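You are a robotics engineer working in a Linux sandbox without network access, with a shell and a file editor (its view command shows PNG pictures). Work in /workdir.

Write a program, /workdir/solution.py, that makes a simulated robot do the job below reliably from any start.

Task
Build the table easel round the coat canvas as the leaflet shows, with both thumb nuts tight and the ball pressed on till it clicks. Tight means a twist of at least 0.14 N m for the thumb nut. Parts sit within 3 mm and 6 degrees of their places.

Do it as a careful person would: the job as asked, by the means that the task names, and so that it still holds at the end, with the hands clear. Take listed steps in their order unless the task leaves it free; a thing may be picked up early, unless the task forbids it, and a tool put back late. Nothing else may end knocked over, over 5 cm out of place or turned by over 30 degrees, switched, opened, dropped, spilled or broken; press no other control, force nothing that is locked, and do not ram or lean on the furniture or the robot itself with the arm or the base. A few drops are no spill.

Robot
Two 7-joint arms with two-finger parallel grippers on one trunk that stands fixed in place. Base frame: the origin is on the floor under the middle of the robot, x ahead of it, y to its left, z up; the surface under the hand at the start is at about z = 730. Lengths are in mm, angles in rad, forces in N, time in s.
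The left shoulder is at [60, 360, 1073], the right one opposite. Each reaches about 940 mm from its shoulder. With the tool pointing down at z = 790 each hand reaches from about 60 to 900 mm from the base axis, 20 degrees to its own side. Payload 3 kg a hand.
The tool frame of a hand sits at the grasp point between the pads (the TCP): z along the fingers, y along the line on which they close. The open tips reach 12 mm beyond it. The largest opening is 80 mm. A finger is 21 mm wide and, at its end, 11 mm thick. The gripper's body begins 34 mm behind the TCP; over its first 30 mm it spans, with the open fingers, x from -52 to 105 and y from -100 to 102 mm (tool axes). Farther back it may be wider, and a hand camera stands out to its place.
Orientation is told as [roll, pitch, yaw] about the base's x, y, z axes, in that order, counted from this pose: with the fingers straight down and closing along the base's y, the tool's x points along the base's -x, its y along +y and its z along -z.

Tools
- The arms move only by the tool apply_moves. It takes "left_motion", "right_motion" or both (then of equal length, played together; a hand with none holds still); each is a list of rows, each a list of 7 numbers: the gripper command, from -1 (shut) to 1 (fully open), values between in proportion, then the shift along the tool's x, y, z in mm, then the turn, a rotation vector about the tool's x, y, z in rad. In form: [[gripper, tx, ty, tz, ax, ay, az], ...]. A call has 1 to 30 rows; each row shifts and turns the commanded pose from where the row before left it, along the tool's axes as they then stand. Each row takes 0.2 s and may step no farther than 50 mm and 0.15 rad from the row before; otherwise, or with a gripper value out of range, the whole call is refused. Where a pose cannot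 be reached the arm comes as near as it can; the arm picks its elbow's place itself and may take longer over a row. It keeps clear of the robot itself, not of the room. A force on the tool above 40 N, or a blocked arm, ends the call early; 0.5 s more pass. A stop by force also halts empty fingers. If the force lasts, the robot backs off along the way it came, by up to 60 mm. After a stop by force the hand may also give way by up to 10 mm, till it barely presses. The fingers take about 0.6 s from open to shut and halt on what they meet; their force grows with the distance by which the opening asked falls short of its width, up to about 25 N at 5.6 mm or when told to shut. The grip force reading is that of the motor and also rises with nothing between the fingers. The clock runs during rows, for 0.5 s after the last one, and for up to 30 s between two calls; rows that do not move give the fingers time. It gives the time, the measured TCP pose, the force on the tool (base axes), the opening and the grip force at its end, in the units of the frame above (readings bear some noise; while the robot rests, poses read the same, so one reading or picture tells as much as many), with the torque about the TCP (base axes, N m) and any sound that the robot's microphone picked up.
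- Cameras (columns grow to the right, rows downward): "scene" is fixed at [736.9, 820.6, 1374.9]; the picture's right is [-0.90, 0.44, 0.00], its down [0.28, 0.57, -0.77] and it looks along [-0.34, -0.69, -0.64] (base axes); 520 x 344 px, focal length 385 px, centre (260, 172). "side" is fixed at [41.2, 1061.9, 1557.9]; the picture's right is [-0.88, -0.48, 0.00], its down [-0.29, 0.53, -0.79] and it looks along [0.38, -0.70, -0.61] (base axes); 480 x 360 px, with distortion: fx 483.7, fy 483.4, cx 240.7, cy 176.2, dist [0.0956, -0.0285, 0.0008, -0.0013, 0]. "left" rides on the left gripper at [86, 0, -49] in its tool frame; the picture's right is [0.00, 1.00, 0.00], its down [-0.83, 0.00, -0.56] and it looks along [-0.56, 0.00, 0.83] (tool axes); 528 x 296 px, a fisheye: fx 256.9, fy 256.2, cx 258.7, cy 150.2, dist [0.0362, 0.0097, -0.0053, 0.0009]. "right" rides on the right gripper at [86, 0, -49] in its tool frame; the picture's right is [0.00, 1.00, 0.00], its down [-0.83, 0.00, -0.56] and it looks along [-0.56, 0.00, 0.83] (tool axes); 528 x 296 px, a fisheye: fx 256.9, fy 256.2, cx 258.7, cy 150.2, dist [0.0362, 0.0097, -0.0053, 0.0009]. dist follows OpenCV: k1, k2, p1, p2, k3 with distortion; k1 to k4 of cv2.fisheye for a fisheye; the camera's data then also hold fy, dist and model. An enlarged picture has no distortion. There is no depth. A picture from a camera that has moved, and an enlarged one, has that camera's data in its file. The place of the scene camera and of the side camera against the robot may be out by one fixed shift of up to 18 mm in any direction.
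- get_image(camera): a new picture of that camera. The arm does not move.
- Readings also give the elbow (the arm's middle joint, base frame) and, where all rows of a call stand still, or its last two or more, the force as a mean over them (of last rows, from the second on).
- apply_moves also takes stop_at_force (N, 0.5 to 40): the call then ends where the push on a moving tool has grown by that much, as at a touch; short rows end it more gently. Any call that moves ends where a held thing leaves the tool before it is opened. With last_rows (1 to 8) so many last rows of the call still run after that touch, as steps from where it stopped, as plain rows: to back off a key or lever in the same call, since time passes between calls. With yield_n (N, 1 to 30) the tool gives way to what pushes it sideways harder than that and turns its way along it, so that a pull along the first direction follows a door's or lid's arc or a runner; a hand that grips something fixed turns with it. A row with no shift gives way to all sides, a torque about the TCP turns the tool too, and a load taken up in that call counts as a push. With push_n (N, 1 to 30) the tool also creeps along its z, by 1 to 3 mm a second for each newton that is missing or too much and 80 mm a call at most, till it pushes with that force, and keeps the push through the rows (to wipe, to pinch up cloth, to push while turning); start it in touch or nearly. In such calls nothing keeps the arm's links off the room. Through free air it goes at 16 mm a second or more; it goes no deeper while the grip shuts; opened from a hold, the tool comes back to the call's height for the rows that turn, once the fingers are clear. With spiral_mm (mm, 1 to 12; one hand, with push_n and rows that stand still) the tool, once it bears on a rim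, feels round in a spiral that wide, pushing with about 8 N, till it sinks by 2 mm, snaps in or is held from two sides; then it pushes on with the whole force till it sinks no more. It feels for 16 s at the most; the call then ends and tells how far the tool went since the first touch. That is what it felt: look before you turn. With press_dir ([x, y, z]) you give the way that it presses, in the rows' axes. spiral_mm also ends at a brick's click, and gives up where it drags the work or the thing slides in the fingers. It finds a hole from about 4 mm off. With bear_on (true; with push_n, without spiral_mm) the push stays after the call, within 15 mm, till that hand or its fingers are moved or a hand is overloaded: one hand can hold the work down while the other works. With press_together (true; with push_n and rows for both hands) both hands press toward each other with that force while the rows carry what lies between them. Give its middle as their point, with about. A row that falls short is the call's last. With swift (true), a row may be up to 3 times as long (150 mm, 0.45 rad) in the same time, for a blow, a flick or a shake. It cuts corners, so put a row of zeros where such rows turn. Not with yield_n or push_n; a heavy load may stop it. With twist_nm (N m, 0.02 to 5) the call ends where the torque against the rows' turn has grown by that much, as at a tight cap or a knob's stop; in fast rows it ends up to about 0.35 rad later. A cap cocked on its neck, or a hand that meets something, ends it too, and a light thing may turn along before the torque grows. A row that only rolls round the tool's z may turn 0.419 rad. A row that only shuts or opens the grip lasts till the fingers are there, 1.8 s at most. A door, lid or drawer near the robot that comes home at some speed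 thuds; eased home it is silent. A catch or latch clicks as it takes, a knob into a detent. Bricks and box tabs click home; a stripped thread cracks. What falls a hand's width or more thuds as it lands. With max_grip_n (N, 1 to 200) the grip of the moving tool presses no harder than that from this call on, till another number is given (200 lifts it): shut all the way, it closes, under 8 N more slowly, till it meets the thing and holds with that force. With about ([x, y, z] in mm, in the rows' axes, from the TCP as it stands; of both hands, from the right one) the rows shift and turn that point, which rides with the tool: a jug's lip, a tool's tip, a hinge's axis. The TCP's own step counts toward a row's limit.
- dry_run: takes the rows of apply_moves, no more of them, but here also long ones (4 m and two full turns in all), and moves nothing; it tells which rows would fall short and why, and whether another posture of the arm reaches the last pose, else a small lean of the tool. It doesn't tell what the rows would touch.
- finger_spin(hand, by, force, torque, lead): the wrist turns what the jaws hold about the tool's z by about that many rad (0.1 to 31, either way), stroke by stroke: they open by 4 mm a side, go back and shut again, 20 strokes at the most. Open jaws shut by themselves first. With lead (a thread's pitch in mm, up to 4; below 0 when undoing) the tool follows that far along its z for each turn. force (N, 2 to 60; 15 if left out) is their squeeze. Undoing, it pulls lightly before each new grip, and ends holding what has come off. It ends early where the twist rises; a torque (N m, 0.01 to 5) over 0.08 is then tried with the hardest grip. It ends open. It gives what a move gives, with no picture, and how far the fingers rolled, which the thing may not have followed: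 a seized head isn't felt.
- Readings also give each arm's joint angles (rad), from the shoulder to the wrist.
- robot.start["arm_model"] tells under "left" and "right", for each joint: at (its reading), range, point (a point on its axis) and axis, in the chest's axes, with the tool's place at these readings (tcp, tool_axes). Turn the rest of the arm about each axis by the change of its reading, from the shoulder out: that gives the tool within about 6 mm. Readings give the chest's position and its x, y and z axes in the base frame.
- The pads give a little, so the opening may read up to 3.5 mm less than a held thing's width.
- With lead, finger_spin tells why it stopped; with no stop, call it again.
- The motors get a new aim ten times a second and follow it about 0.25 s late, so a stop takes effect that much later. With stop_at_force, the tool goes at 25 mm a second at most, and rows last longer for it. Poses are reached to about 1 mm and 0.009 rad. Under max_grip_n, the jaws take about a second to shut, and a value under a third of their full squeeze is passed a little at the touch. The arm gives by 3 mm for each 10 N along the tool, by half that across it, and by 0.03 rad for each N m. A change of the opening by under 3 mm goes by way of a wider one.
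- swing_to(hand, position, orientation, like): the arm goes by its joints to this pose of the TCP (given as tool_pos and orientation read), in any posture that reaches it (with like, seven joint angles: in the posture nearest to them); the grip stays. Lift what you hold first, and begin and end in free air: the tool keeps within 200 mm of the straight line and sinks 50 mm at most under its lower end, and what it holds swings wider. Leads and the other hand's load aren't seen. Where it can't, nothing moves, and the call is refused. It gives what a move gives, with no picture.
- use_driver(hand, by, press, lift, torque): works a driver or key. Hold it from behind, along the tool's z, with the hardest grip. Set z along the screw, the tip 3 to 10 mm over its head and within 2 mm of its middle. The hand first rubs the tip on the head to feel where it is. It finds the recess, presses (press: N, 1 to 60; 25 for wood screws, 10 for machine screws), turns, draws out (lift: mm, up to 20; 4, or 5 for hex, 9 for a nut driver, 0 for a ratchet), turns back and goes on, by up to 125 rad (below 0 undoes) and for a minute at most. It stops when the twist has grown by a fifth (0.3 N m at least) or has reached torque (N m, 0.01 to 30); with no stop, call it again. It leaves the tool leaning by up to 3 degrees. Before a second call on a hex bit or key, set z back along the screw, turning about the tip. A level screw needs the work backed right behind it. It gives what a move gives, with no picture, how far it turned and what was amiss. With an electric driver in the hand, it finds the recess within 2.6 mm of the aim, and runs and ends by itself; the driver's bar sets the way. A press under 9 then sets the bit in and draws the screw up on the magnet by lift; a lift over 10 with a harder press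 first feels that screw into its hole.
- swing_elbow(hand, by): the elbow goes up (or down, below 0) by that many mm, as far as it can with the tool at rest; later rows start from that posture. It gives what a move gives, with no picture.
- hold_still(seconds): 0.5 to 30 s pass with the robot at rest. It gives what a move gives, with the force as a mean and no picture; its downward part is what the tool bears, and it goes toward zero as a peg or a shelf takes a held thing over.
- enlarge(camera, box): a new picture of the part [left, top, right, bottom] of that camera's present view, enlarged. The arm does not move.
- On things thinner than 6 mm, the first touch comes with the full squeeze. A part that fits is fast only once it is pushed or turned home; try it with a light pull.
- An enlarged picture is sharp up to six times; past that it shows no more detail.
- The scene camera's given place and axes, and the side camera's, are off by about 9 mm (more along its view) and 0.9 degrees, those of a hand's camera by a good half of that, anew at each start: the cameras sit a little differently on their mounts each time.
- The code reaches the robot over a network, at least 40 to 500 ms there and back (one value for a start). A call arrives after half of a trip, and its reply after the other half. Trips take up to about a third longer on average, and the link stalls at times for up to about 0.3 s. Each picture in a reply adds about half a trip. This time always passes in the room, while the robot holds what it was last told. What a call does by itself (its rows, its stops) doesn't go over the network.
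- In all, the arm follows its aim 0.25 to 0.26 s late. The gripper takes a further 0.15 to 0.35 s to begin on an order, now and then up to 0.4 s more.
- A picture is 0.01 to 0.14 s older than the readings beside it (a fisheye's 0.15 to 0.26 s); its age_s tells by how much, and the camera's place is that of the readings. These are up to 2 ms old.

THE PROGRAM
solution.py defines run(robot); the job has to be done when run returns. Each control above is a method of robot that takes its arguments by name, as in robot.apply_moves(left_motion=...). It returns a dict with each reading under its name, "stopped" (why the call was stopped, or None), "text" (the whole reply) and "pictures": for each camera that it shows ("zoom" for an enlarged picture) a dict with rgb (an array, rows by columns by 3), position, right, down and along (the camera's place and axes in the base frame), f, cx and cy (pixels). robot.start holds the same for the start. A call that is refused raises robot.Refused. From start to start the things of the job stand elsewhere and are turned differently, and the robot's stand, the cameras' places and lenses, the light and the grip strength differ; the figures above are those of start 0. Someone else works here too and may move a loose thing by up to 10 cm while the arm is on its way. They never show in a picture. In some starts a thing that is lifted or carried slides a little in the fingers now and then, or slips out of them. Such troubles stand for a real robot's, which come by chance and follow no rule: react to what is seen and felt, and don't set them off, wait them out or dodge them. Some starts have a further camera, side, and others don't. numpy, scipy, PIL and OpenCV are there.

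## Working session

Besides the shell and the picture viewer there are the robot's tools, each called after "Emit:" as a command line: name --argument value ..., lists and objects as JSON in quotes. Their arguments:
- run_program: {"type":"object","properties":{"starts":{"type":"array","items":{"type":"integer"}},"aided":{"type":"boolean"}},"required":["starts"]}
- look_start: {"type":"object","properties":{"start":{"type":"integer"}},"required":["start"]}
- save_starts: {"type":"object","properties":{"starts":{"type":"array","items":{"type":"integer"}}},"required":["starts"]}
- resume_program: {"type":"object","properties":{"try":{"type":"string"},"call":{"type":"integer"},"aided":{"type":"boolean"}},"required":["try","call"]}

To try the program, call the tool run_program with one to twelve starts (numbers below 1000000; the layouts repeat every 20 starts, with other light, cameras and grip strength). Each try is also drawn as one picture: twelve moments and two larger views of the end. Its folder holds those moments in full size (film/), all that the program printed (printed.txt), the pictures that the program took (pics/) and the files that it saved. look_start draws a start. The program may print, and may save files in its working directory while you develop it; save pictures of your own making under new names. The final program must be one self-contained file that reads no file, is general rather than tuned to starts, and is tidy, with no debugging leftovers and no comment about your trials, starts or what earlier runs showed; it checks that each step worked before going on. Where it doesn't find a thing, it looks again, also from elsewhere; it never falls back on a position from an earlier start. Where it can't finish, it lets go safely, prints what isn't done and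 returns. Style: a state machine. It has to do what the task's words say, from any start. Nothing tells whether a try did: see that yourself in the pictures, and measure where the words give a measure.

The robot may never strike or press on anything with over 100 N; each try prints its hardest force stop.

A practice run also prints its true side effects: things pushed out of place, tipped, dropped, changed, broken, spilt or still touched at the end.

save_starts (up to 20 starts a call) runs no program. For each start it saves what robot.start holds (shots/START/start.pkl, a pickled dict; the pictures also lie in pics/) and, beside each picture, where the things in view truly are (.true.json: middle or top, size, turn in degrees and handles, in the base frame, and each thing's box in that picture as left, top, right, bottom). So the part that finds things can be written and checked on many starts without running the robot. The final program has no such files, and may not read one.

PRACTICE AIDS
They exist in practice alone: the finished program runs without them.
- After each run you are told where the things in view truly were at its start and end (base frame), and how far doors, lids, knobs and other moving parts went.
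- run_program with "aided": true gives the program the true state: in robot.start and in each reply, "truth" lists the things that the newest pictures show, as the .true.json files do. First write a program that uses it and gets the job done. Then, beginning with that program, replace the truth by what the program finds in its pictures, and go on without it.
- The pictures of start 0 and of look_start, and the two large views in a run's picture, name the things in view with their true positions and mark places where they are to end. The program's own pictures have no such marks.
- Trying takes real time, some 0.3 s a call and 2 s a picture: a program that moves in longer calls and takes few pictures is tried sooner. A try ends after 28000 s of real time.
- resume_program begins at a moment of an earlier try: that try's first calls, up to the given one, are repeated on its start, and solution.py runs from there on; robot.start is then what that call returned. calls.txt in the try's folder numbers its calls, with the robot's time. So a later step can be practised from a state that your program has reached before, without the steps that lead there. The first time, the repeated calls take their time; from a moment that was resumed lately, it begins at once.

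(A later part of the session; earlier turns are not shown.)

```bash
cd /workdir && cat src/c_vision.py src/d_arms.py
```

```text
# ---------------------------------------------------------------------------
# Pictures, and fitting a shape's edges to them
# ---------------------------------------------------------------------------

class Camera:
    """How a hand's camera differs from what the robot states of it."""

    def __init__(self):
        self.offset, self.stretch = np.eye(4), 0.0


class View:
    """An undistorted picture with its camera's pose (x right, y down, z along)."""

    def __init__(self, picture, camera):
        self.rgb, self.camera = np.asarray(picture['rgb']), camera
        self.middle = np.array([picture['cx'], picture['cy']], float)
        self.given, self.given_f = camera_pose(picture), float(picture['f'])
        self.size = np.array(self.rgb.shape[1::-1])
        self.screens = []
        self._cache = {}
        self.correct()

    def correct(self):
        self.pose, self.f = self.given @ self.camera.offset, self.given_f * (1 + self.camera.stretch)

    def relative_to(self, carrier):
        """The same picture, told in the axes of something that moves."""
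        other = copy.copy(self)
        other.pose = inv(carrier) @ self.pose
        other.screens = [(shape, inv(carrier) @ T) for shape, T in self.screens]
        return other

    @property
    def eye(self):
        return self.pose[:3, 3]

    def project(self, points):
        q = (np.asarray(points, float) - self.eye) @ self.pose[:3, :3]
        return self.f * q[..., :2] / np.maximum(q[..., 2:], 1.0) + self.middle

    def project_sheet(self, points):
        """The same for an array of rows and columns, but faster."""
        K = np.array([[self.f, 0, self.middle[0]], [0, self.f, self.middle[1]], [0, 0, 1]])
        q = cv2.transform(points.astype(np.float32), K @ inv(self.pose)[:3])
        return q[..., :2] / np.maximum(q[..., 2:], 1)

    def ray(self, pixels):
        xy = (np.asarray(pixels, float) - self.middle) / self.f
        return np.concatenate([xy, np.ones_like(xy[..., :1])], -1) @ self.pose[:3, :3].T

    def at_height(self, pixels, z):
        ray = self.ray(pixels)
        return self.eye + ray * (z - self.eye[2]) / ray[..., 2:]

    def scale(self, point):
        """Pixels to the mm at a point."""
        return self.f / max((point - self.eye) @ self.pose[:3, 2], 20.0)

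    def contains(self, pixels, margin=0):
        inside = (pixels >= margin) & (pixels <= self.size - 1 - margin)
        return inside[..., 0] & inside[..., 1]

    def hidden(self, points, others=()):
        """Which points lie behind the hands or the other things."""
        return screened(self.eye, points, [*self.screens, *others])

    def tones(self, blur):
        """The picture as smoothed logarithms, with colour counting above brightness."""
        if blur not in self._cache:
            log = np.log(cv2.GaussianBlur(self.rgb.astype(np.float32), (0, 0), blur) + 25)
            grey = log.mean(2, keepdims=True)
            self._cache[blur] = grey + 2.0 * (log - grey)
        return self._cache[blur]


def screened(eye, points, solids):
    """Which points cannot be seen from eye for the solids, a list of (shape, pose)."""
    hidden = np.zeros(len(points), bool)
    rays = points - eye
    for shape, T in solids if len(points) else ():
        centre = apply(T, shape.centre) - eye
        s = np.clip(rays @ centre / (rays ** 2).sum(1), 0, 1)
        near = np.linalg.norm(s[:, None] * rays - centre, axis=1) < shape.radius
        if near.any():
            back = inv(T)
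            hidden[near] |= shape.blocks(apply(back, eye), apply(back, points[near]))
    return hidden


def camera_pose(picture):
    axes = np.column_stack([picture['right'], picture['down'], picture['along']])
    u, _, vt = np.linalg.svd(axes.astype(float))
    return frame(picture['position'], u @ vt)


def sample(image, pixels):
    pixels = pixels.astype(np.float32)
    return cv2.remap(image, pixels[..., 0], pixels[..., 1], cv2.INTER_LINEAR,
                     borderMode=cv2.BORDER_REPLICATE)


def visible_edges(shape, pose, view, others=()):
    """A shape's edge points in a view: in its own axes, as pixels, and their normals."""
    centre = apply(pose, shape.centre)
    if not view.contains(view.project(centre), -2 * shape.radius * view.scale(centre)):
        return np.zeros((0, 3)), np.zeros((0, 2)), np.zeros((0, 2))
    points, tangents = shape.edges(apply(inv(pose), view.eye))
    world = apply(pose, points)
    pixels = view.project(world)
    along = view.project(world + tangents @ pose[:3, :3].T) - pixels
    keep = view.contains(pixels, 3) & (np.linalg.norm(along, axis=1) > 0.25 * view.scale(pose[:3, 3]))
    keep[keep] = ~view.hidden(world[keep], others)
    along = unit(along[keep])
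    return points[keep], pixels[keep], np.column_stack([-along[:, 1], along[:, 0]])


def nearest_edges(view, pixels, normals, reach):
    """Offset (pixels) and strength of the picture's edge across each point."""
    step = max(0.7, reach / 10)
    k = np.arange(-np.ceil(reach / step) - 2, np.ceil(reach / step) + 3) * step
    image = view.tones(0.6 if step < 1 else 1.0 if step < 2 else 1.8)
    across = pixels[:, None] + k[None, :, None] * normals[:, None]
    along = max(1.5, step) * np.column_stack([normals[:, 1], -normals[:, 0]])[:, None]
    profile = sum(sample(image, across + s * along) for s in (-1, 0, 1)) / 3
    change = np.linalg.norm(profile[:, 2:] - profile[:, :-2], axis=2)
    left, mid, right = change[:, :-2], change[:, 1:-1], change[:, 2:]
    merit = np.sqrt(mid) * np.exp(-0.5 * (k[2:-2] / reach) ** 2) * ((mid >= left) & (mid >= right))
    rows, best = np.arange(len(pixels)), merit.argmax(1)
    a, b, c = left[rows, best], mid[rows, best], right[rows, best]
    offset = k[2:-2][best] + step * np.clip(0.5 * (c - a) / np.maximum(2 * b - a - c, 1e-6), -0.5, 0.5)
    return offset, np.where(merit[rows, best] > 0, np.clip((b - 0.025) / 0.15, 0, 1), 0)


def pixel_rates(view, world, normals):
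    """How far each pixel moves along its normal for a shift of its point."""
    q = (world - view.eye) @ view.pose[:3, :3]
    slope = -(normals * q[:, :2]).sum(1) / q[:, 2]
    return (view.f / q[:, 2:] * np.column_stack([normals, slope])) @ view.pose[:3, :3].T


def nudge(pose, centre, step):
    """Shift a pose by step[:3] and turn it about centre by step[3:]."""
    R = rot(step[3:])
    return frame(R @ (pose[:3, 3] - centre) + centre + step[:3], R @ pose[:3, :3])


def robust_step(J, residual, weight, spread, prior, drift):
    """Weighted least squares that pays little heed to outliers."""
    step = np.zeros(J.shape[1])
    for _ in range(4):
        w = weight / (1 + ((residual - J @ step) / spread) ** 2)
        step = np.linalg.solve((J.T * w) @ J + prior, (J.T * w) @ residual - prior @ drift)
    return step


def fit(shape, pose, views, reaches=(4, 2.5, 1.5, 1, 0.6, 0.6), sigma=(10, 10, 10, 0.3, 0.3, 0.3),
        others=()):
    """Move a pose till the shape's edges lie on those of the views.

    reaches: how far (mm) edges are sought in each round; sigma: how far the
    pose is expected to be off along and about the three axes.
    """
    first = pose
    prior = np.diag(1 / np.square(sigma, dtype=float))
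    for reach in reaches:
        centre = apply(pose, shape.centre)
        J, residual, weight = [], [], []
        for view in views:
            points, pixels, normals = visible_edges(shape, pose, view, others)
            if len(points):
                scale = view.scale(centre)
                offset, strength = nearest_edges(view, pixels, normals, max(reach * scale, 1.5))
                world = apply(pose, points)
                rates = pixel_rates(view, world, normals) / scale
                J.append(np.hstack([rates, np.cross(world - centre, rates)]))
                residual.append(offset / scale)
                weight.append(strength / (0.3 ** 2 + scale ** -2))
        if not J:
            break
        drift = np.r_[centre - apply(first, shape.centre), rotvec(pose @ inv(first))]
        pose = nudge(pose, centre, robust_step(np.vstack(J), np.concatenate(residual),
                                               np.concatenate(weight), 0.35 * reach, prior, drift))
    return pose


def agreement(shape, pose, views, others=(), within=0.5):
    """The share of a shape's visible edges that the views bear out, and their number."""
    found = []
    for view in views:
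        points, pixels, normals = visible_edges(shape, pose, view, others)
        if len(points):
            near = max(within * view.scale(apply(pose, shape.centre)), 1.2)
            offset, strength = nearest_edges(view, pixels, normals, 1.5 * near)
            found.append(np.sqrt(strength) * np.exp(-0.5 * (offset / near) ** 2))
    found = np.concatenate(found) if found else np.zeros(0)
    return found.sum() / (len(found) + 3), len(found)


def calibrate(things, views, reaches):
    """Fit the poses of things and the errors of the cameras together."""
    cameras = list(dict.fromkeys(view.camera for view in views))
    column = {key: 7 * i for i, key in enumerate([*cameras, *things])}
    sigma = [6, 6, 6, 0.012, 0.012, 0.012, 0.003] * len(cameras)
    for thing in things:
        tilt = 1e-5 if thing.kind in ('mat', 'box') else 0.03
        sigma += [20, 20, 20, tilt, tilt, 0.1, 1]
    for reach in reaches:
        J, residual, weight = [], [], []
        for view, thing in itertools.product(views, things):
            others = [(other.shape, other.pose) for other in things
                      if other is not thing and other.kind in ('box', 'canvas')]
            points, pixels, normals = visible_edges(thing.shape, thing.pose, view, others)
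            if not len(points):
                continue
            world, scale, R = apply(thing.pose, points), view.scale(thing.centre), view.pose[:3, :3]
            offset, strength = nearest_edges(view, pixels, normals, max(reach * scale, 1.5))
            rates = pixel_rates(view, world, normals) / scale
            rows, i, j = np.zeros((len(points), len(sigma))), column[view.camera], column[thing]
            rows[:, i:i + 6] = -np.hstack([rates @ R, np.cross(world - view.eye, rates) @ R])
            rows[:, i + 6] = ((pixels - view.middle) * normals).sum(1) / scale
            rows[:, j:j + 6] = np.hstack([rates, np.cross(world - thing.centre, rates)])
            J.append(rows)
            residual.append(offset / scale)
            weight.append(strength / (0.5 ** 2 + scale ** -2))
        drift = np.concatenate([np.r_[c.offset[:3, 3], rotvec(c.offset), c.stretch] for c in cameras]
                               + [np.zeros(7 * len(things))])
        step = robust_step(np.vstack(J), np.concatenate(residual), np.concatenate(weight),
                           0.4 * reach, np.diag(1 / np.square(sigma)), drift)
        steps = dict(zip(column, step.reshape(-1, 7)))
        for camera in cameras:
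            camera.offset = camera.offset @ frame(steps[camera][:3], rot(steps[camera][3:6]))
            camera.stretch += steps[camera][6]
        for view in views:
            view.correct()
        for thing in things:
            thing.pose = nudge(thing.pose, thing.centre, steps[thing][:6])
# ---------------------------------------------------------------------------
# The arms: their reach, their outline, and their commands
# ---------------------------------------------------------------------------

SIDES = ('left', 'right')
TOOL_DOWN = np.diag([-1.0, 1.0, -1.0])
MOUNT = frame((86.2, 0, -48.6), tool_frame((0, 0, 0), (-0.5636, 0, 0.8260), (-0.8260, 0, -0.5636))[:3, :3])
LENS = (257.0, np.array([258.7, 150.2]), np.array([528, 296]))    # focal length, centre, size
FINGER_TIP = 10.0


class Trouble(Exception):
    """A step did not work out."""


class Dropped(Trouble):
    """The held part has left the fingers."""


@functools.lru_cache(maxsize=None)
def hand_boxes(opening):
    """The hand as boxes in tool axes: middles and half sizes. The first six are fingers."""
    w = opening / 2
    spans = [((-x, x), sorted((side * (w + inner), side * (w + outer))), z)
             for side in (-1, 1)
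             for x, inner, outer, z in ((9, 0, 13, (-9, FINGER_TIP)), (10, 3, 19, (-20, -9)),
                                        (10.5, 5, 25, (-36, -20)))]
    spans += [((-21, 21), (-101, 102), (-60, -35)), ((-27, 27), (-101, 102), (-112, -60)),
              ((-52, -27), (-18, 18), (-83, -45)), ((88, 99), (-14, 14), (-82, -49)),
              ((74, 108), (-14, 14), (-78, -59)), ((27, 55), (-5, 5), (-100, -79)),
              ((55, 80), (-5, 5), (-89, -68)), ((-44, 44), (-92, 92), (-152, -110))]
    spans = np.array(spans, float)
    return spans.mean(2), (spans[..., 1] - spans[..., 0]) / 2


def box_corners(middles, halves):
    signs = np.array(list(itertools.product((-1, 1), repeat=3)))
    return middles[:, None] + signs * halves[:, None]


def box_distance(points, middles, halves):
    """Each point's distance from the nearest of the boxes; below 0 inside."""
    out = np.abs(points[:, None] - middles) - halves
    return (np.sqrt((np.maximum(out, 0) ** 2).sum(2)) + np.minimum(out.max(2), 0)).min(1)


@functools.lru_cache(maxsize=None)
def hand_shape(opening):
    shape = Shape()
    for corners in box_corners(*hand_boxes(opening)):
        shape.solid(corners)
    return shape.done(spacing=7.0)


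@functools.lru_cache(maxsize=None)
def finger_shape(opening):
    """The fingers, a little enlarged, as they screen the hand's own camera."""
    shape = Shape()
    middles, halves = hand_boxes(opening)
    for corners in box_corners(middles[:6], halves[:6] + 1.2):
        shape.solid(corners)
    return shape.done(spacing=30.0)


class Chain:
    """One arm's joints, for many postures at a time."""

    def __init__(self, model, chest):
        self.at = np.array(model['at'])
        self.low, self.high = np.array(model['range']).T
        self.points = apply(chest, model['point'])
        self.axes = unit(model['axis']) @ chest[:3, :3].T
        self.tool = chest @ frame(model['tcp'], np.array(model['tool_axes']).T)
        self.skews = np.array([np.cross(np.eye(3), a) for a in self.axes])

    def forward(self, q):
        """Tool poses, and the points and axes of the joints."""
        q = np.atleast_2d(q) - self.at
        R, t = np.tile(np.eye(3), (len(q), 1, 1)), np.zeros((len(q), 3))
        points, axes = [], []
        for angle, point, axis, K in zip(q.T, self.points, self.axes, self.skews):
            points.append(R @ point + t)
            axes.append(R @ axis)
            R = R @ (np.eye(3) + np.sin(angle)[:, None, None] * K
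                     + (1 - np.cos(angle))[:, None, None] * (K @ K))
            t = points[-1] - R @ point
        T = np.tile(np.eye(4), (len(q), 1, 1))
        T[:, :3, :3], T[:, :3, 3] = R @ self.tool[:3, :3], R @ self.tool[:3, 3] + t
        return T, np.stack(points, 1), np.stack(axes, 1)

    def _guess(self, targets):
        """An elbow-up posture that faces each target, with the hand rolled to suit."""
        q = np.tile([0, 0.1, 0, 1.9, 0, 1.1, -0.8], (len(targets), 1))
        out = targets[:, :3, 3] - 200 * targets[:, :3, 2] - self.points[0]
        q[:, 0] = np.arctan2(out[:, 1], out[:, 0]) * np.sign(self.axes[0, 2])
        T, _, axes = self.forward(q)
        D = T[:, :3, :3].transpose(0, 2, 1) @ targets[:, :3, :3]
        roll = np.arctan2(D[:, 1, 0] - D[:, 0, 1], D[:, 0, 0] + D[:, 1, 1])
        q[:, 6] += roll * np.sign((axes[:, 6] * T[:, :3, 2]).sum(1))
        return q

    def solve(self, targets, start=None):
        """Joint angles for the poses, and how much strain each means (inf: out of reach)."""
        targets = np.reshape(targets, (-1, 4, 4))
        q = self._guess(targets) if start is None else np.array(np.broadcast_to(start, (len(targets), 7)))
        middle, half = (self.high + self.low) / 2, (self.high - self.low) / 2
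        for i in range(40):
            q = np.clip(q, self.low + 0.03, self.high - 0.03)
            T, points, axes = self.forward(q)
            error = np.hstack([(targets[:, :3, 3] - T[:, :3, 3]) / 300, Rotation.from_matrix(
                targets[:, :3, :3] @ T[:, :3, :3].transpose(0, 2, 1)).as_rotvec()])
            size = np.linalg.norm(error, axis=1)
            if i == 39 or (i > 15 and size.max() < 1e-3):
                break
            J = np.concatenate([np.cross(axes, T[:, None, :3, 3] - points) / 300, axes], 2)
            pull = -(0.15 * q * [0, 0, 1, 0, 0.15, 0, 0] + 0.3 * ((q - middle) / half) ** 15) * (i < 28)
            wanted = error / np.maximum(1, size / 0.4)[:, None] - np.einsum('nji,nj->ni', J, pull)
            damped = J.transpose(0, 2, 1) @ J + 0.002 * np.eye(6)
            q = q + pull + (J @ np.linalg.solve(damped, wanted[..., None]))[..., 0]
        room = np.minimum(q - self.low, self.high - q)
        strain = ((np.maximum(0, 1 - room / 0.35) ** 2).sum(1) * 3 + 0.25 * q[:, 2] ** 2 + 0.08 * q[:, 4] ** 2
                  + 6 * np.maximum(0, 0.95 - q[:, 3]) ** 2 + 2 * np.maximum(0, 0.35 - q[:, 5]) ** 2)
        return q, np.where(size < 2e-3, strain, np.inf)

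    def links(self, q):
        """Balls that cover the arm up to the hand: middles and radii."""
        T, points, _ = self.forward(q)
        shoulder, bend, elbow, wrist, last = points[0, [1, 2, 3, 4, 6]]
        back = T[0, :3, 2]
        pieces = [(shoulder, bend, 5, 75), (elbow, wrist, 10, 62),
                  (wrist, last - 112 * back, 4, 52), (last - 112 * back, last - 45 * back, 4, 47)]
        middles = np.vstack([np.linspace(a, b, n) for a, b, n, _ in pieces])
        return middles, np.concatenate([np.full(n, r) for _, _, n, r in pieces])


class Arm:
    """One arm with its gripper and camera."""

    def __init__(self, rig, side):
        self.rig, self.side = rig, side
        self.outward = Y if side == 'left' else -Y
        self.chain = Chain(rig.start['arm_model'][side],
                           frame(rig.start['chest position'], np.array(rig.start['chest axes']).T))
        self.camera = Camera()
        self.held, self.grasp = None, None    # the part in the fingers, and the tool's pose in its axes
        self.read(rig.start)
        self.aim = self.pose             # best knowledge of the commanded pose
        self.grip = 1.0

    def read(self, reply):
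        R = Rotation.from_euler('xyz', reply[self.side + '_orientation']).as_matrix() @ TOOL_DOWN
        self.pose = frame(reply[self.side + '_tool_pos'], R)
        self.q = np.array(reply[self.side + '_joint angles'])
        self.force = np.array(reply[self.side + '_ft_force'])
        self.opening = reply[self.side + '_opening']
        if self.held:
            self.held.pose = self.pose @ inv(self.grasp)

    def rows(self, poses, pace=45.0, turn_pace=0.14):
        rows, last = [], self.aim
        for pose in poses:
            distance, angle = gap(last, pose)
            n, first = int(np.ceil(max(distance / pace, angle / turn_pace, 1e-6))), last
            for i in range(n):
                following = between(first, pose, (i + 1) / n)
                step, last = inv(last) @ following, following
                rows.append([self.grip, *map(float, step[:3, 3]), *map(float, rotvec(step))])
        return rows

    def send(self, rows, **options):
        reply = self.rig.call('apply_moves', **{self.side + '_motion': rows}, **options)
        if reply['stopped']:
            self.aim = self.pose
            if self.held and self.opening < 2.5:
                raise Dropped(f'the {self.held.kind} slipped out of the fingers')
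        return reply

    def follow(self, poses, pace=45.0, **options):
        """Play poses one after the other; gives why the arm stopped early, or None."""
        rows = self.rows(poses, pace)
        for i in range(0, len(rows), 30):
            stopped = self.send(rows[i:i + 30], **options)['stopped']
            if stopped:
                return stopped
        self.aim = poses[-1]
        return None

    def move(self, *poses, pace=45.0):
        """Go through free air."""
        stopped = self.follow(poses, pace)
        if stopped:
            raise Trouble(f'the {self.side} arm was stopped: {stopped}')
        distance, angle = gap(self.pose, poses[-1])
        self.aim = between(self.aim, self.pose, 0.5 if distance < 2 and angle < 0.015 else 1)
        if distance > 6 or angle > 0.05:
            raise Trouble(f'the {self.side} arm fell short by {distance:.0f} mm and {angle:.2f} rad')

    def settle(self, pose, away, within=0.5, tries=4):
        """Come to a pose closely, backing off by `away` for each new try."""
        for _ in range(tries):
            distance, angle = gap(self.pose, pose)
            if distance < within and angle < 0.006:
                return
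            near = distance < 2 and angle < 0.015
            self.move(*([shifted(pose, away) @ turn(0.02 * Z)] if near else []), pose, pace=15)

    def feel(self, pose, force, pace=5.0):
        """Go slowly to a pose; tells whether a push of that force ended it first."""
        return bool(self.follow([pose], pace, stop_at_force=force))

    def reaches(self, poses):
        """Ask the robot whether it could play these poses from where it is."""
        rows = self.rows(poses[::-1 - len(poses) // 24][::-1], 400.0, 0.8)
        try:
            return 'short' not in self.rig.robot.dry_run(**{self.side + '_motion': rows[:30]})['text']
        except self.rig.robot.Refused:
            return True

    def set_opening(self, width, **options):
        self.grip = float(np.clip(width / 40 - 1, -1, 1))
        self.send([[self.grip, 0, 0, 0, 0, 0, 0]], **options)

    def picture(self, point, size):
        """An enlarged picture of about size mm round a point."""
        self.rig.come_to_rest()
        focal, centre, frame_size = LENS
        q = apply(inv(self.pose @ MOUNT @ self.camera.offset), point)
        off = max(np.hypot(q[0], q[1]), 1e-6)
        angle = np.arctan2(off, q[2])
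        middle = centre + focal * angle * (1 + 0.036 * angle ** 2) * q[:2] / off
        half = float(np.clip(focal * np.arctan(size / 2 / np.linalg.norm(q)), 30, 147))
        middle = np.clip(middle, half, frame_size - half)
        box = [int(v) for v in (*(middle - half), *(middle + half))]
        picture = self.rig.robot.enlarge(camera=self.side, box=box)['pictures']['zoom']
        view = View(picture, self.camera)
        self.pose = view.given @ inv(MOUNT)
        if self.held:
            self.held.pose = self.pose @ inv(self.grasp)
        view.screens = [((finger_shape if arm is self else hand_shape)(round(arm.opening)), arm.pose)
                        for arm in self.rig.arms]
        return view


class Rig:
    """Both arms, kept up to date with each reply of the robot."""

    def __init__(self, robot):
        self.robot, self.start = robot, robot.start
        self.arms = [Arm(self, side) for side in SIDES]
        self.resting = True

    def other(self, arm):
        return self.arms[arm is self.arms[0]]

    def call(self, tool, **arguments):
        try:
            reply = getattr(self.robot, tool)(**arguments)
        except self.robot.Refused as refusal:
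            raise Trouble(f'{tool} was refused: {refusal}') from None
        for arm in self.arms:
            arm.read(reply)
        self.resting = tool == 'hold_still'
        return reply

    def come_to_rest(self):
        """Pictures are older than their readings, so the arms must have stood for a moment."""
        if not self.resting:
            self.call('hold_still', seconds=0.6)
```

```bash
cd /workdir && cat src/e_world.py src/g_scout.py
```

```text
# ---------------------------------------------------------------------------
# What stands where, and how an arm gets about between it
# ---------------------------------------------------------------------------

TABLE_HEIGHT = 730.0
FAR = 40.0                 # clearances are not told apart beyond this


class Thing:
    """Something in the room, with its best known pose."""

    def __init__(self, kind, pose):
        self.kind, self.pose = kind, pose

    @property
    def shape(self):
        return SHAPES[self.kind]

    @property
    def centre(self):
        return apply(self.pose, self.shape.centre)


class World:
    """The table with all that has been found on it."""

    def __init__(self):
        self.things = []
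        self.mat = None

    def floor(self, points):
        """The height of the mat or the table under the points."""
        points = np.asarray(points, float)
        if not self.mat:
            return np.full(points.shape[:-1], TABLE_HEIGHT + MAT_THICKNESS)
        off_mat = (np.abs(apply(inv(self.mat.pose), points)[..., :2]) > MAT_HALF).any(-1)
        return self.mat.pose[2, 3] - MAT_THICKNESS * off_mat

    def on_table(self, points):
        local = apply(inv(self.mat.pose), points)[..., :2]
        return ((local > TABLE[0] + 2) & (local < TABLE[1] - 2)).all(-1)

    def add(self, kind, pose):
        self.things.append(Thing(kind, pose))
        return self.things[-1]

    def solids(self, *but):
        return [(thing.shape, thing.pose) for thing in self.things if thing not in but]


class Space:
    """What one arm has to keep clear of at the moment."""

    def __init__(self, world, arm, but=(), more=(), alone=False):
        self.world, self.arm = world, arm
        other = arm.rig.other(arm)
        solids = [*world.solids(arm.held, *but), *more]
        self.balls, self.radii = np.zeros((0, 3)), np.zeros(0)
        if not alone:
            solids.append((hand_shape(round(other.opening)), other.pose))
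            self.balls, self.radii = other.chain.links(other.q)
        self.cloud = np.vstack([np.zeros((1, 3))] + [apply(T, shape.cloud) for shape, T in solids])
        self.tree = cKDTree(self.cloud, balanced_tree=False)

    def height(self, pose, opening):
        """How far the hand's lowest point is over the table."""
        corners = apply(pose, box_corners(*hand_boxes(round(opening))).reshape(-1, 3))
        return (corners[:, 2] - self.world.floor(corners)).min()

    def hand(self, pose, opening, far=FAR):
        """The hand's distance from all but the table."""
        boxes, back = hand_boxes(round(opening)), inv(pose)
        near = apply(back, self.cloud[self.tree.query_ball_point(apply(pose, (15, 0, -70)), 135 + far)])
        near = near[(np.abs(near - (28, 0, -71)) < np.add((80, 102, 81), far)).all(1)]
        return min(box_distance(near, *boxes).min(initial=far),
                   (box_distance(apply(back, self.balls), *boxes) - self.radii).min(initial=far))

    def load(self, shape, pose):
        """A carried part's distance from other things, and its height over the table."""
        points = apply(pose, shape.cloud[::1 + len(shape.cloud) // 250])
        distance = min(self.tree.query(points, distance_upper_bound=FAR)[0].min(), FAR)
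        return distance, (points[:, 2] - self.world.floor(points)).min()

    def links(self, q):
        """The arm's distance from everything."""
        balls, radii = self.arm.chain.links(q)
        apart = np.linalg.norm(balls[:, None] - self.balls, axis=2) - radii[:, None] - self.radii
        return min((self.tree.query(balls, distance_upper_bound=120)[0] - radii).min(), apart.min(initial=FAR),
                   (balls[:, 2] - radii - self.world.floor(balls)).min())

    def room(self, pose, q):
        """Distance from things and height over the table, of the arm as it is loaded now."""
        arm = self.arm
        room = np.array([min(self.hand(pose, arm.opening), self.links(q)), self.height(pose, arm.opening)])
        if arm.held:
            room = np.minimum(room, self.load(arm.held.shape, pose @ inv(arm.grasp)))
        return room


def joint_path(arm, postures, goal):
    """Tool poses and postures along straight moves of the joints, ending just at goal."""
    chain, steps = arm.chain, [postures[0]]
    for a, b in zip(postures, postures[1:]):
        probe = chain.forward(np.linspace(a, b, 9))[0]
        size = max(max(d / 38, angle / 0.125) for d, angle in map(gap, probe, probe[1:]))
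        steps += list(np.linspace(a, b, int(8 * size) + 2)[1:])
    poses = chain.forward(np.array(steps))[0]
    first, last = inv(poses[0]) @ arm.pose, inv(poses[-1]) @ goal
    return [T @ between(first, last, s) for T, s in zip(poses, np.linspace(0, 1, len(poses)))], steps


def routes(arm, goal):
    """Lists of poses to go by on the way to goal, the plainest first."""
    start, shoulder = arm.pose, arm.chain.points[1]
    yield []

    def raised(pose, height, inward=0.0):
        offset = inward * unit((shoulder - pose[:3, 3]) * (1, 1, 0))
        return shifted(pose, offset + max(height - pose[2, 3], 0) * Z)

    low, high = sorted((start[2, 3], goal[2, 3]))
    heights = sorted({high, high + 50, *(h for h in (900, 980, 1060, 1130, 1200) if h > high + 80)})
    for height in heights:
        yield [raised(start, height), raised(goal, height)]
        for inward in (90, 200):
            yield [raised(start, height, inward), raised(goal, height, inward)]
    for height, back in itertools.product(heights[1:], (60, 130)):
        out, into = start @ frame(-back * Z), goal @ frame(-back * Z)
        yield [out, raised(out, height, back), raised(into, height, back), into]
    rest = rest_pose(arm)
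    for lift in (0, 60, 140):
        yield [shifted(start, lift * Z), rest, shifted(goal, lift * Z)]


def rest_pose(arm):
    return frame((340, 0, TABLE_HEIGHT + 420) + 450 * arm.outward, TOOL_DOWN)


def plan_travel(world, arm, goal):
    """The poses and postures of a clear way to goal, or None."""
    space = Space(world, arm)
    (last,), (strain,) = arm.chain.solve(goal)
    if np.isinf(strain):
        return None
    ends = [(pose, space.room(pose, q)) for pose, q in ((arm.pose, arm.q), (goal, last))]

    def clear(pose, q, wanted):
        for end, room in ends:
            distance, angle = gap(end, pose)
            wanted = np.minimum(wanted, room - 2 + 0.2 * max(distance - 20, 0))
        return (space.room(pose, q) >= wanted).all()

    for wanted in ((30, 65), (14, 45)):
        for route in routes(arm, goal):
            postures = [arm.q, last]
            if route:
                starts = [arm.q if 2 * i < len(route) else last for i in range(len(route))]
                between_them, strains = arm.chain.solve(np.array(route), np.array(starts))
                if strains.max() > strain + 3:
                    continue
                postures = [arm.q, *between_them, last]
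            poses, steps = joint_path(arm, postures, goal)
            order = np.argsort(np.arange(len(poses)) % 4, kind='stable')
            if all(clear(poses[i], steps[i], np.array(wanted)) for i in order):
                return poses, steps
    return None


def travel(world, arm, goal):
    """Take the hand to a pose through free air."""
    distance, angle = gap(arm.pose, goal)
    if distance < 2 and angle < 0.015:
        return
    way = plan_travel(world, arm, goal)
    if not way:
        raise Trouble(f'the {arm.side} arm finds no clear way')
    arm.move(*way[0][1:])


def park(world, arm):
    travel(world, arm, rest_pose(arm))


@functools.lru_cache(maxsize=None)
def view_stations(elevations):
    """Camera poses at unit distance that look at the origin."""
    stations = []
    for elevation, azimuth, roll in itertools.product(elevations, range(0, 360, 24), (-35, 0, 35)):
        a, e = azimuth * DEG, elevation * DEG
        along = np.array([np.cos(a) * np.cos(e), np.sin(a) * np.cos(e), -np.sin(e)])
        aside = np.clip((elevation - 56) * 0.4, -5, 12) * DEG
        stations.append(tool_frame(-along, along, Z) @ turn(roll * DEG * Z) @ turn(-aside * X))
    return np.array(stations)


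def go_and_see(world, arm, points, distance, dislike, but=(), more=(), elevations=(84, 68, 54, 41, 29)):
    """Take the hand's camera to where it sees the points well.

    dislike gives a cost for each direction from the points to the camera.
    """
    middle = points.mean(0)
    cameras = np.vstack([view_stations(elevations)] * 2)
    directions = cameras[:, :3, 3].copy()
    stretch = np.repeat((1.0, 1.45), len(cameras) // 2)
    cameras[:, :3, 3] = middle + distance * stretch[:, None] * directions
    poses = cameras @ inv(MOUNT @ arm.camera.offset)
    postures, strains = arm.chain.solve(poses)
    costs = strains + dislike(directions) + 1.2 * (stretch - 1) + 0.12 * np.abs(postures - arm.q).max(1)
    space, other = Space(world, arm, more=more), arm.rig.other(arm)
    screens = [*world.solids(*but), (hand_shape(round(other.opening)), other.pose)]
    good = []
    for i in np.argsort(costs):
        if np.isinf(costs[i]) or (len(good) > 3 and costs[i] > sorted(good)[1][0]):
            break
        if (space.room(poses[i], postures[i]) > (28, 55)).all():
            good.append((costs[i] + 4 * screened(cameras[i, :3, 3], points, screens).mean(), i))
    for _, i in sorted(good)[:8]:
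        way = plan_travel(world, arm, poses[i])
        if way and arm.reaches(way[0][1:]):
            return arm.move(*way[0][1:])
    raise Trouble(f'the {arm.side} hand finds no place to look from')
# ---------------------------------------------------------------------------
# Looking about with the hands' cameras
# ---------------------------------------------------------------------------

LOOSE = ('upright', 'upright', 'peg', 'peg', 'ledge', 'rail', 'nut', 'nut', 'mast', 'clamp', 'ball',
         'drawer', 'pot', 'brush')
CANVAS_STAND = frame((130, -275, 0))                   # on the mat
# Where the cameras stand over the mat, for each hand.
STATIONS = (((-240, 170), (-10, 170), (-130, -40)), ((-240, -300), (-10, -310), (-130, -140)))


def direction(azimuth, elevation):
    """From a thing toward a viewer; azimuth 0 is the robot's side of it (degrees)."""
    a, e = azimuth * DEG, elevation * DEG
    return np.array([-np.cos(a) * np.cos(e), np.sin(a) * np.cos(e), np.sin(e)])


def outline_points(thing):
    return apply(thing.pose, thing.shape.cloud[::1 + len(thing.shape.cloud) // 40])


class Scout:
    """Finds the things on the table and keeps their poses up to date."""

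    def __init__(self, rig, world):
        self.rig, self.world = rig, world
        self.box = None
        self.sweeps = 0

    def take_turn(self, arm):
        """Send the other arm out of the way."""
        park(self.world, self.rig.other(arm))
        return arm

    def nearer_arm(self, point):
        return min(self.rig.arms, key=lambda arm: np.linalg.norm(arm.chain.points[1] - point))

    def first_look(self):
        """Find the mat from high up."""
        world, views = self.world, []
        for arm in self.rig.arms:
            arm.move(shifted(arm.pose, 60 * Z))
        for ahead, aside in ((400, 260), (500, 340), (300, 200)):
            for arm in self.rig.arms[::-1]:
                travel(world, arm, frame((ahead, 0, TABLE_HEIGHT + 500) + aside * arm.outward, TOOL_DOWN)
                       @ turn(0.1 * Y))
            for arm, y in itertools.product(self.rig.arms, (-260, 260)):
                views.append(arm.picture(arm.pose[:3, 3] * (1, 1, 0) + (220, y, TABLE_HEIGHT), 900))
            pose = find_mat(views)
            if pose is not None:
                world.mat = world.add('mat', pose)
                world.add('room', pose)
                return views
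        raise Trouble('the work mat is not in sight')

    def sweep(self):
        """Pictures of the whole table, from other places each time."""
        views, phase = [], 2.4 * self.sweeps
        stray = 70 * min(self.sweeps, 1) * np.array([np.cos(phase), np.sin(phase)])
        self.sweeps += 1
        for arm, stations in zip(self.rig.arms, STATIONS):
            self.take_turn(arm)
            for station in stations:
                pose = frame(apply(self.world.mat.pose, (*(station + stray), 400)) + 86 * X, TOOL_DOWN) @ turn(0.12 * Y)
                inward = unit((arm.chain.points[1] - pose[:3, 3]) * (1, 1, 0))
                choices = [shifted(pose, d * inward) for d in range(0, 400, 15)]
                pose = choices[np.argmin(np.maximum(arm.chain.solve(np.array(choices))[1], 1.0))]
                if plan_travel(self.world, arm, pose):
                    travel(self.world, arm, pose)
                    views += [arm.picture(pose[:3, 3] + (50, y, -400), 470) for y in (-170, 170)]
        return views

    def table_area(self):
        return apply(self.world.mat.pose, (70, -110, 0)), (300, 560)

    def find_fixed(self, views):
        """The leaflet, the canvas and the box."""
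        world, mat = self.world, self.world.mat.pose
        leaflet = find_print('leaflet', views, mat @ frame((240, 0, -MAT_THICKNESS)), (72, 150, 21))[1]
        canvas = self.find_canvas(views, mat @ CANVAS_STAND)
        known = [(SHAPES['leaflet'], leaflet)] + [(SHAPES['canvas'], canvas)] * (canvas is not None)
        found = find_parts(world, ['box'], views, known, *self.table_area())
        if canvas is None or not found:
            return False
        world.add('leaflet', leaflet)
        world.add('canvas', canvas)
        self.box = world.add('box', level(found[0][1]))
        return True

    @staticmethod
    def find_canvas(views, expected):
        for reach in ((6, 6, 0), (126, 126, 45)):
            score, pose = find_print('canvas', views, expected, reach)
            if score > 0.5:
                return pose
        return None

    def box_views(self, arm):
        """Pictures of the box from all round, which tell how the camera sits on the hand."""
        views = []
        for azimuth, elevation in ((-60, 50), (0, 30), (60, 50), (0, 84)):
            wish = direction(azimuth, elevation)
            go_and_see(self.world, arm, outline_points(self.box), 270,
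                       lambda directions: 3 * np.linalg.norm(directions - wish, axis=1), but=[self.box])
            views.append(arm.picture(self.box.centre, 290))
        return views

    def survey(self):
        """Find everything, and calibrate the cameras on it."""
        world = self.world
        first, views = self.first_look(), []
        for _ in range(3):
            views += self.sweep()
            calibrate([world.mat], views, (16, 12, 10, 8, 6, 4, 3, 2))
            for view in first:
                view.correct()
            if self.find_fixed(views + first):
                break
        else:
            raise Trouble('the box or the canvas is not in sight')
        for arm in self.rig.arms[::-1]:
            views += self.box_views(self.take_turn(arm))
        calibrate([world.mat, self.box], views, (10, 8, 6, 5, 4, 3, 3, 2, 2, 1.5))
        found = dict(enumerate(find_parts(world, LOOSE, views, self.known(), *self.table_area())))
        parts = [world.add(kind, pose) for kind, pose in found.values()]
        sturdy = [part for part in parts if MATERIAL[part.kind] == 'beech']
        calibrate([world.mat, self.box, *sturdy], views, (3, 2, 2, 1.5, 1, 1))
        return views

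    def known(self, *but):
        """The solids that hide or explain parts of a picture."""
        return [(thing.shape, thing.pose) for thing in self.world.things
                if thing not in but and thing.kind not in ('mat', 'room')]

    def look_round(self, arm, thing, count, size, distance):
        """Pictures of a thing from well separated directions."""
        views, points = [], outline_points(thing)

        def dislike(directions):
            cost = 0.4 * np.abs(directions[:, 2] - (0.9 if views else 0.62))
            for view in views:
                cost = cost + 5 * np.maximum(directions @ unit(view.eye - thing.centre) - 0.62, 0)
            return cost

        for _ in range(count):
            go_and_see(self.world, arm, points, distance, dislike, but=[thing], elevations=(84, 68, 54, 41))
            views.append(arm.picture(thing.centre, size))
        return views
```

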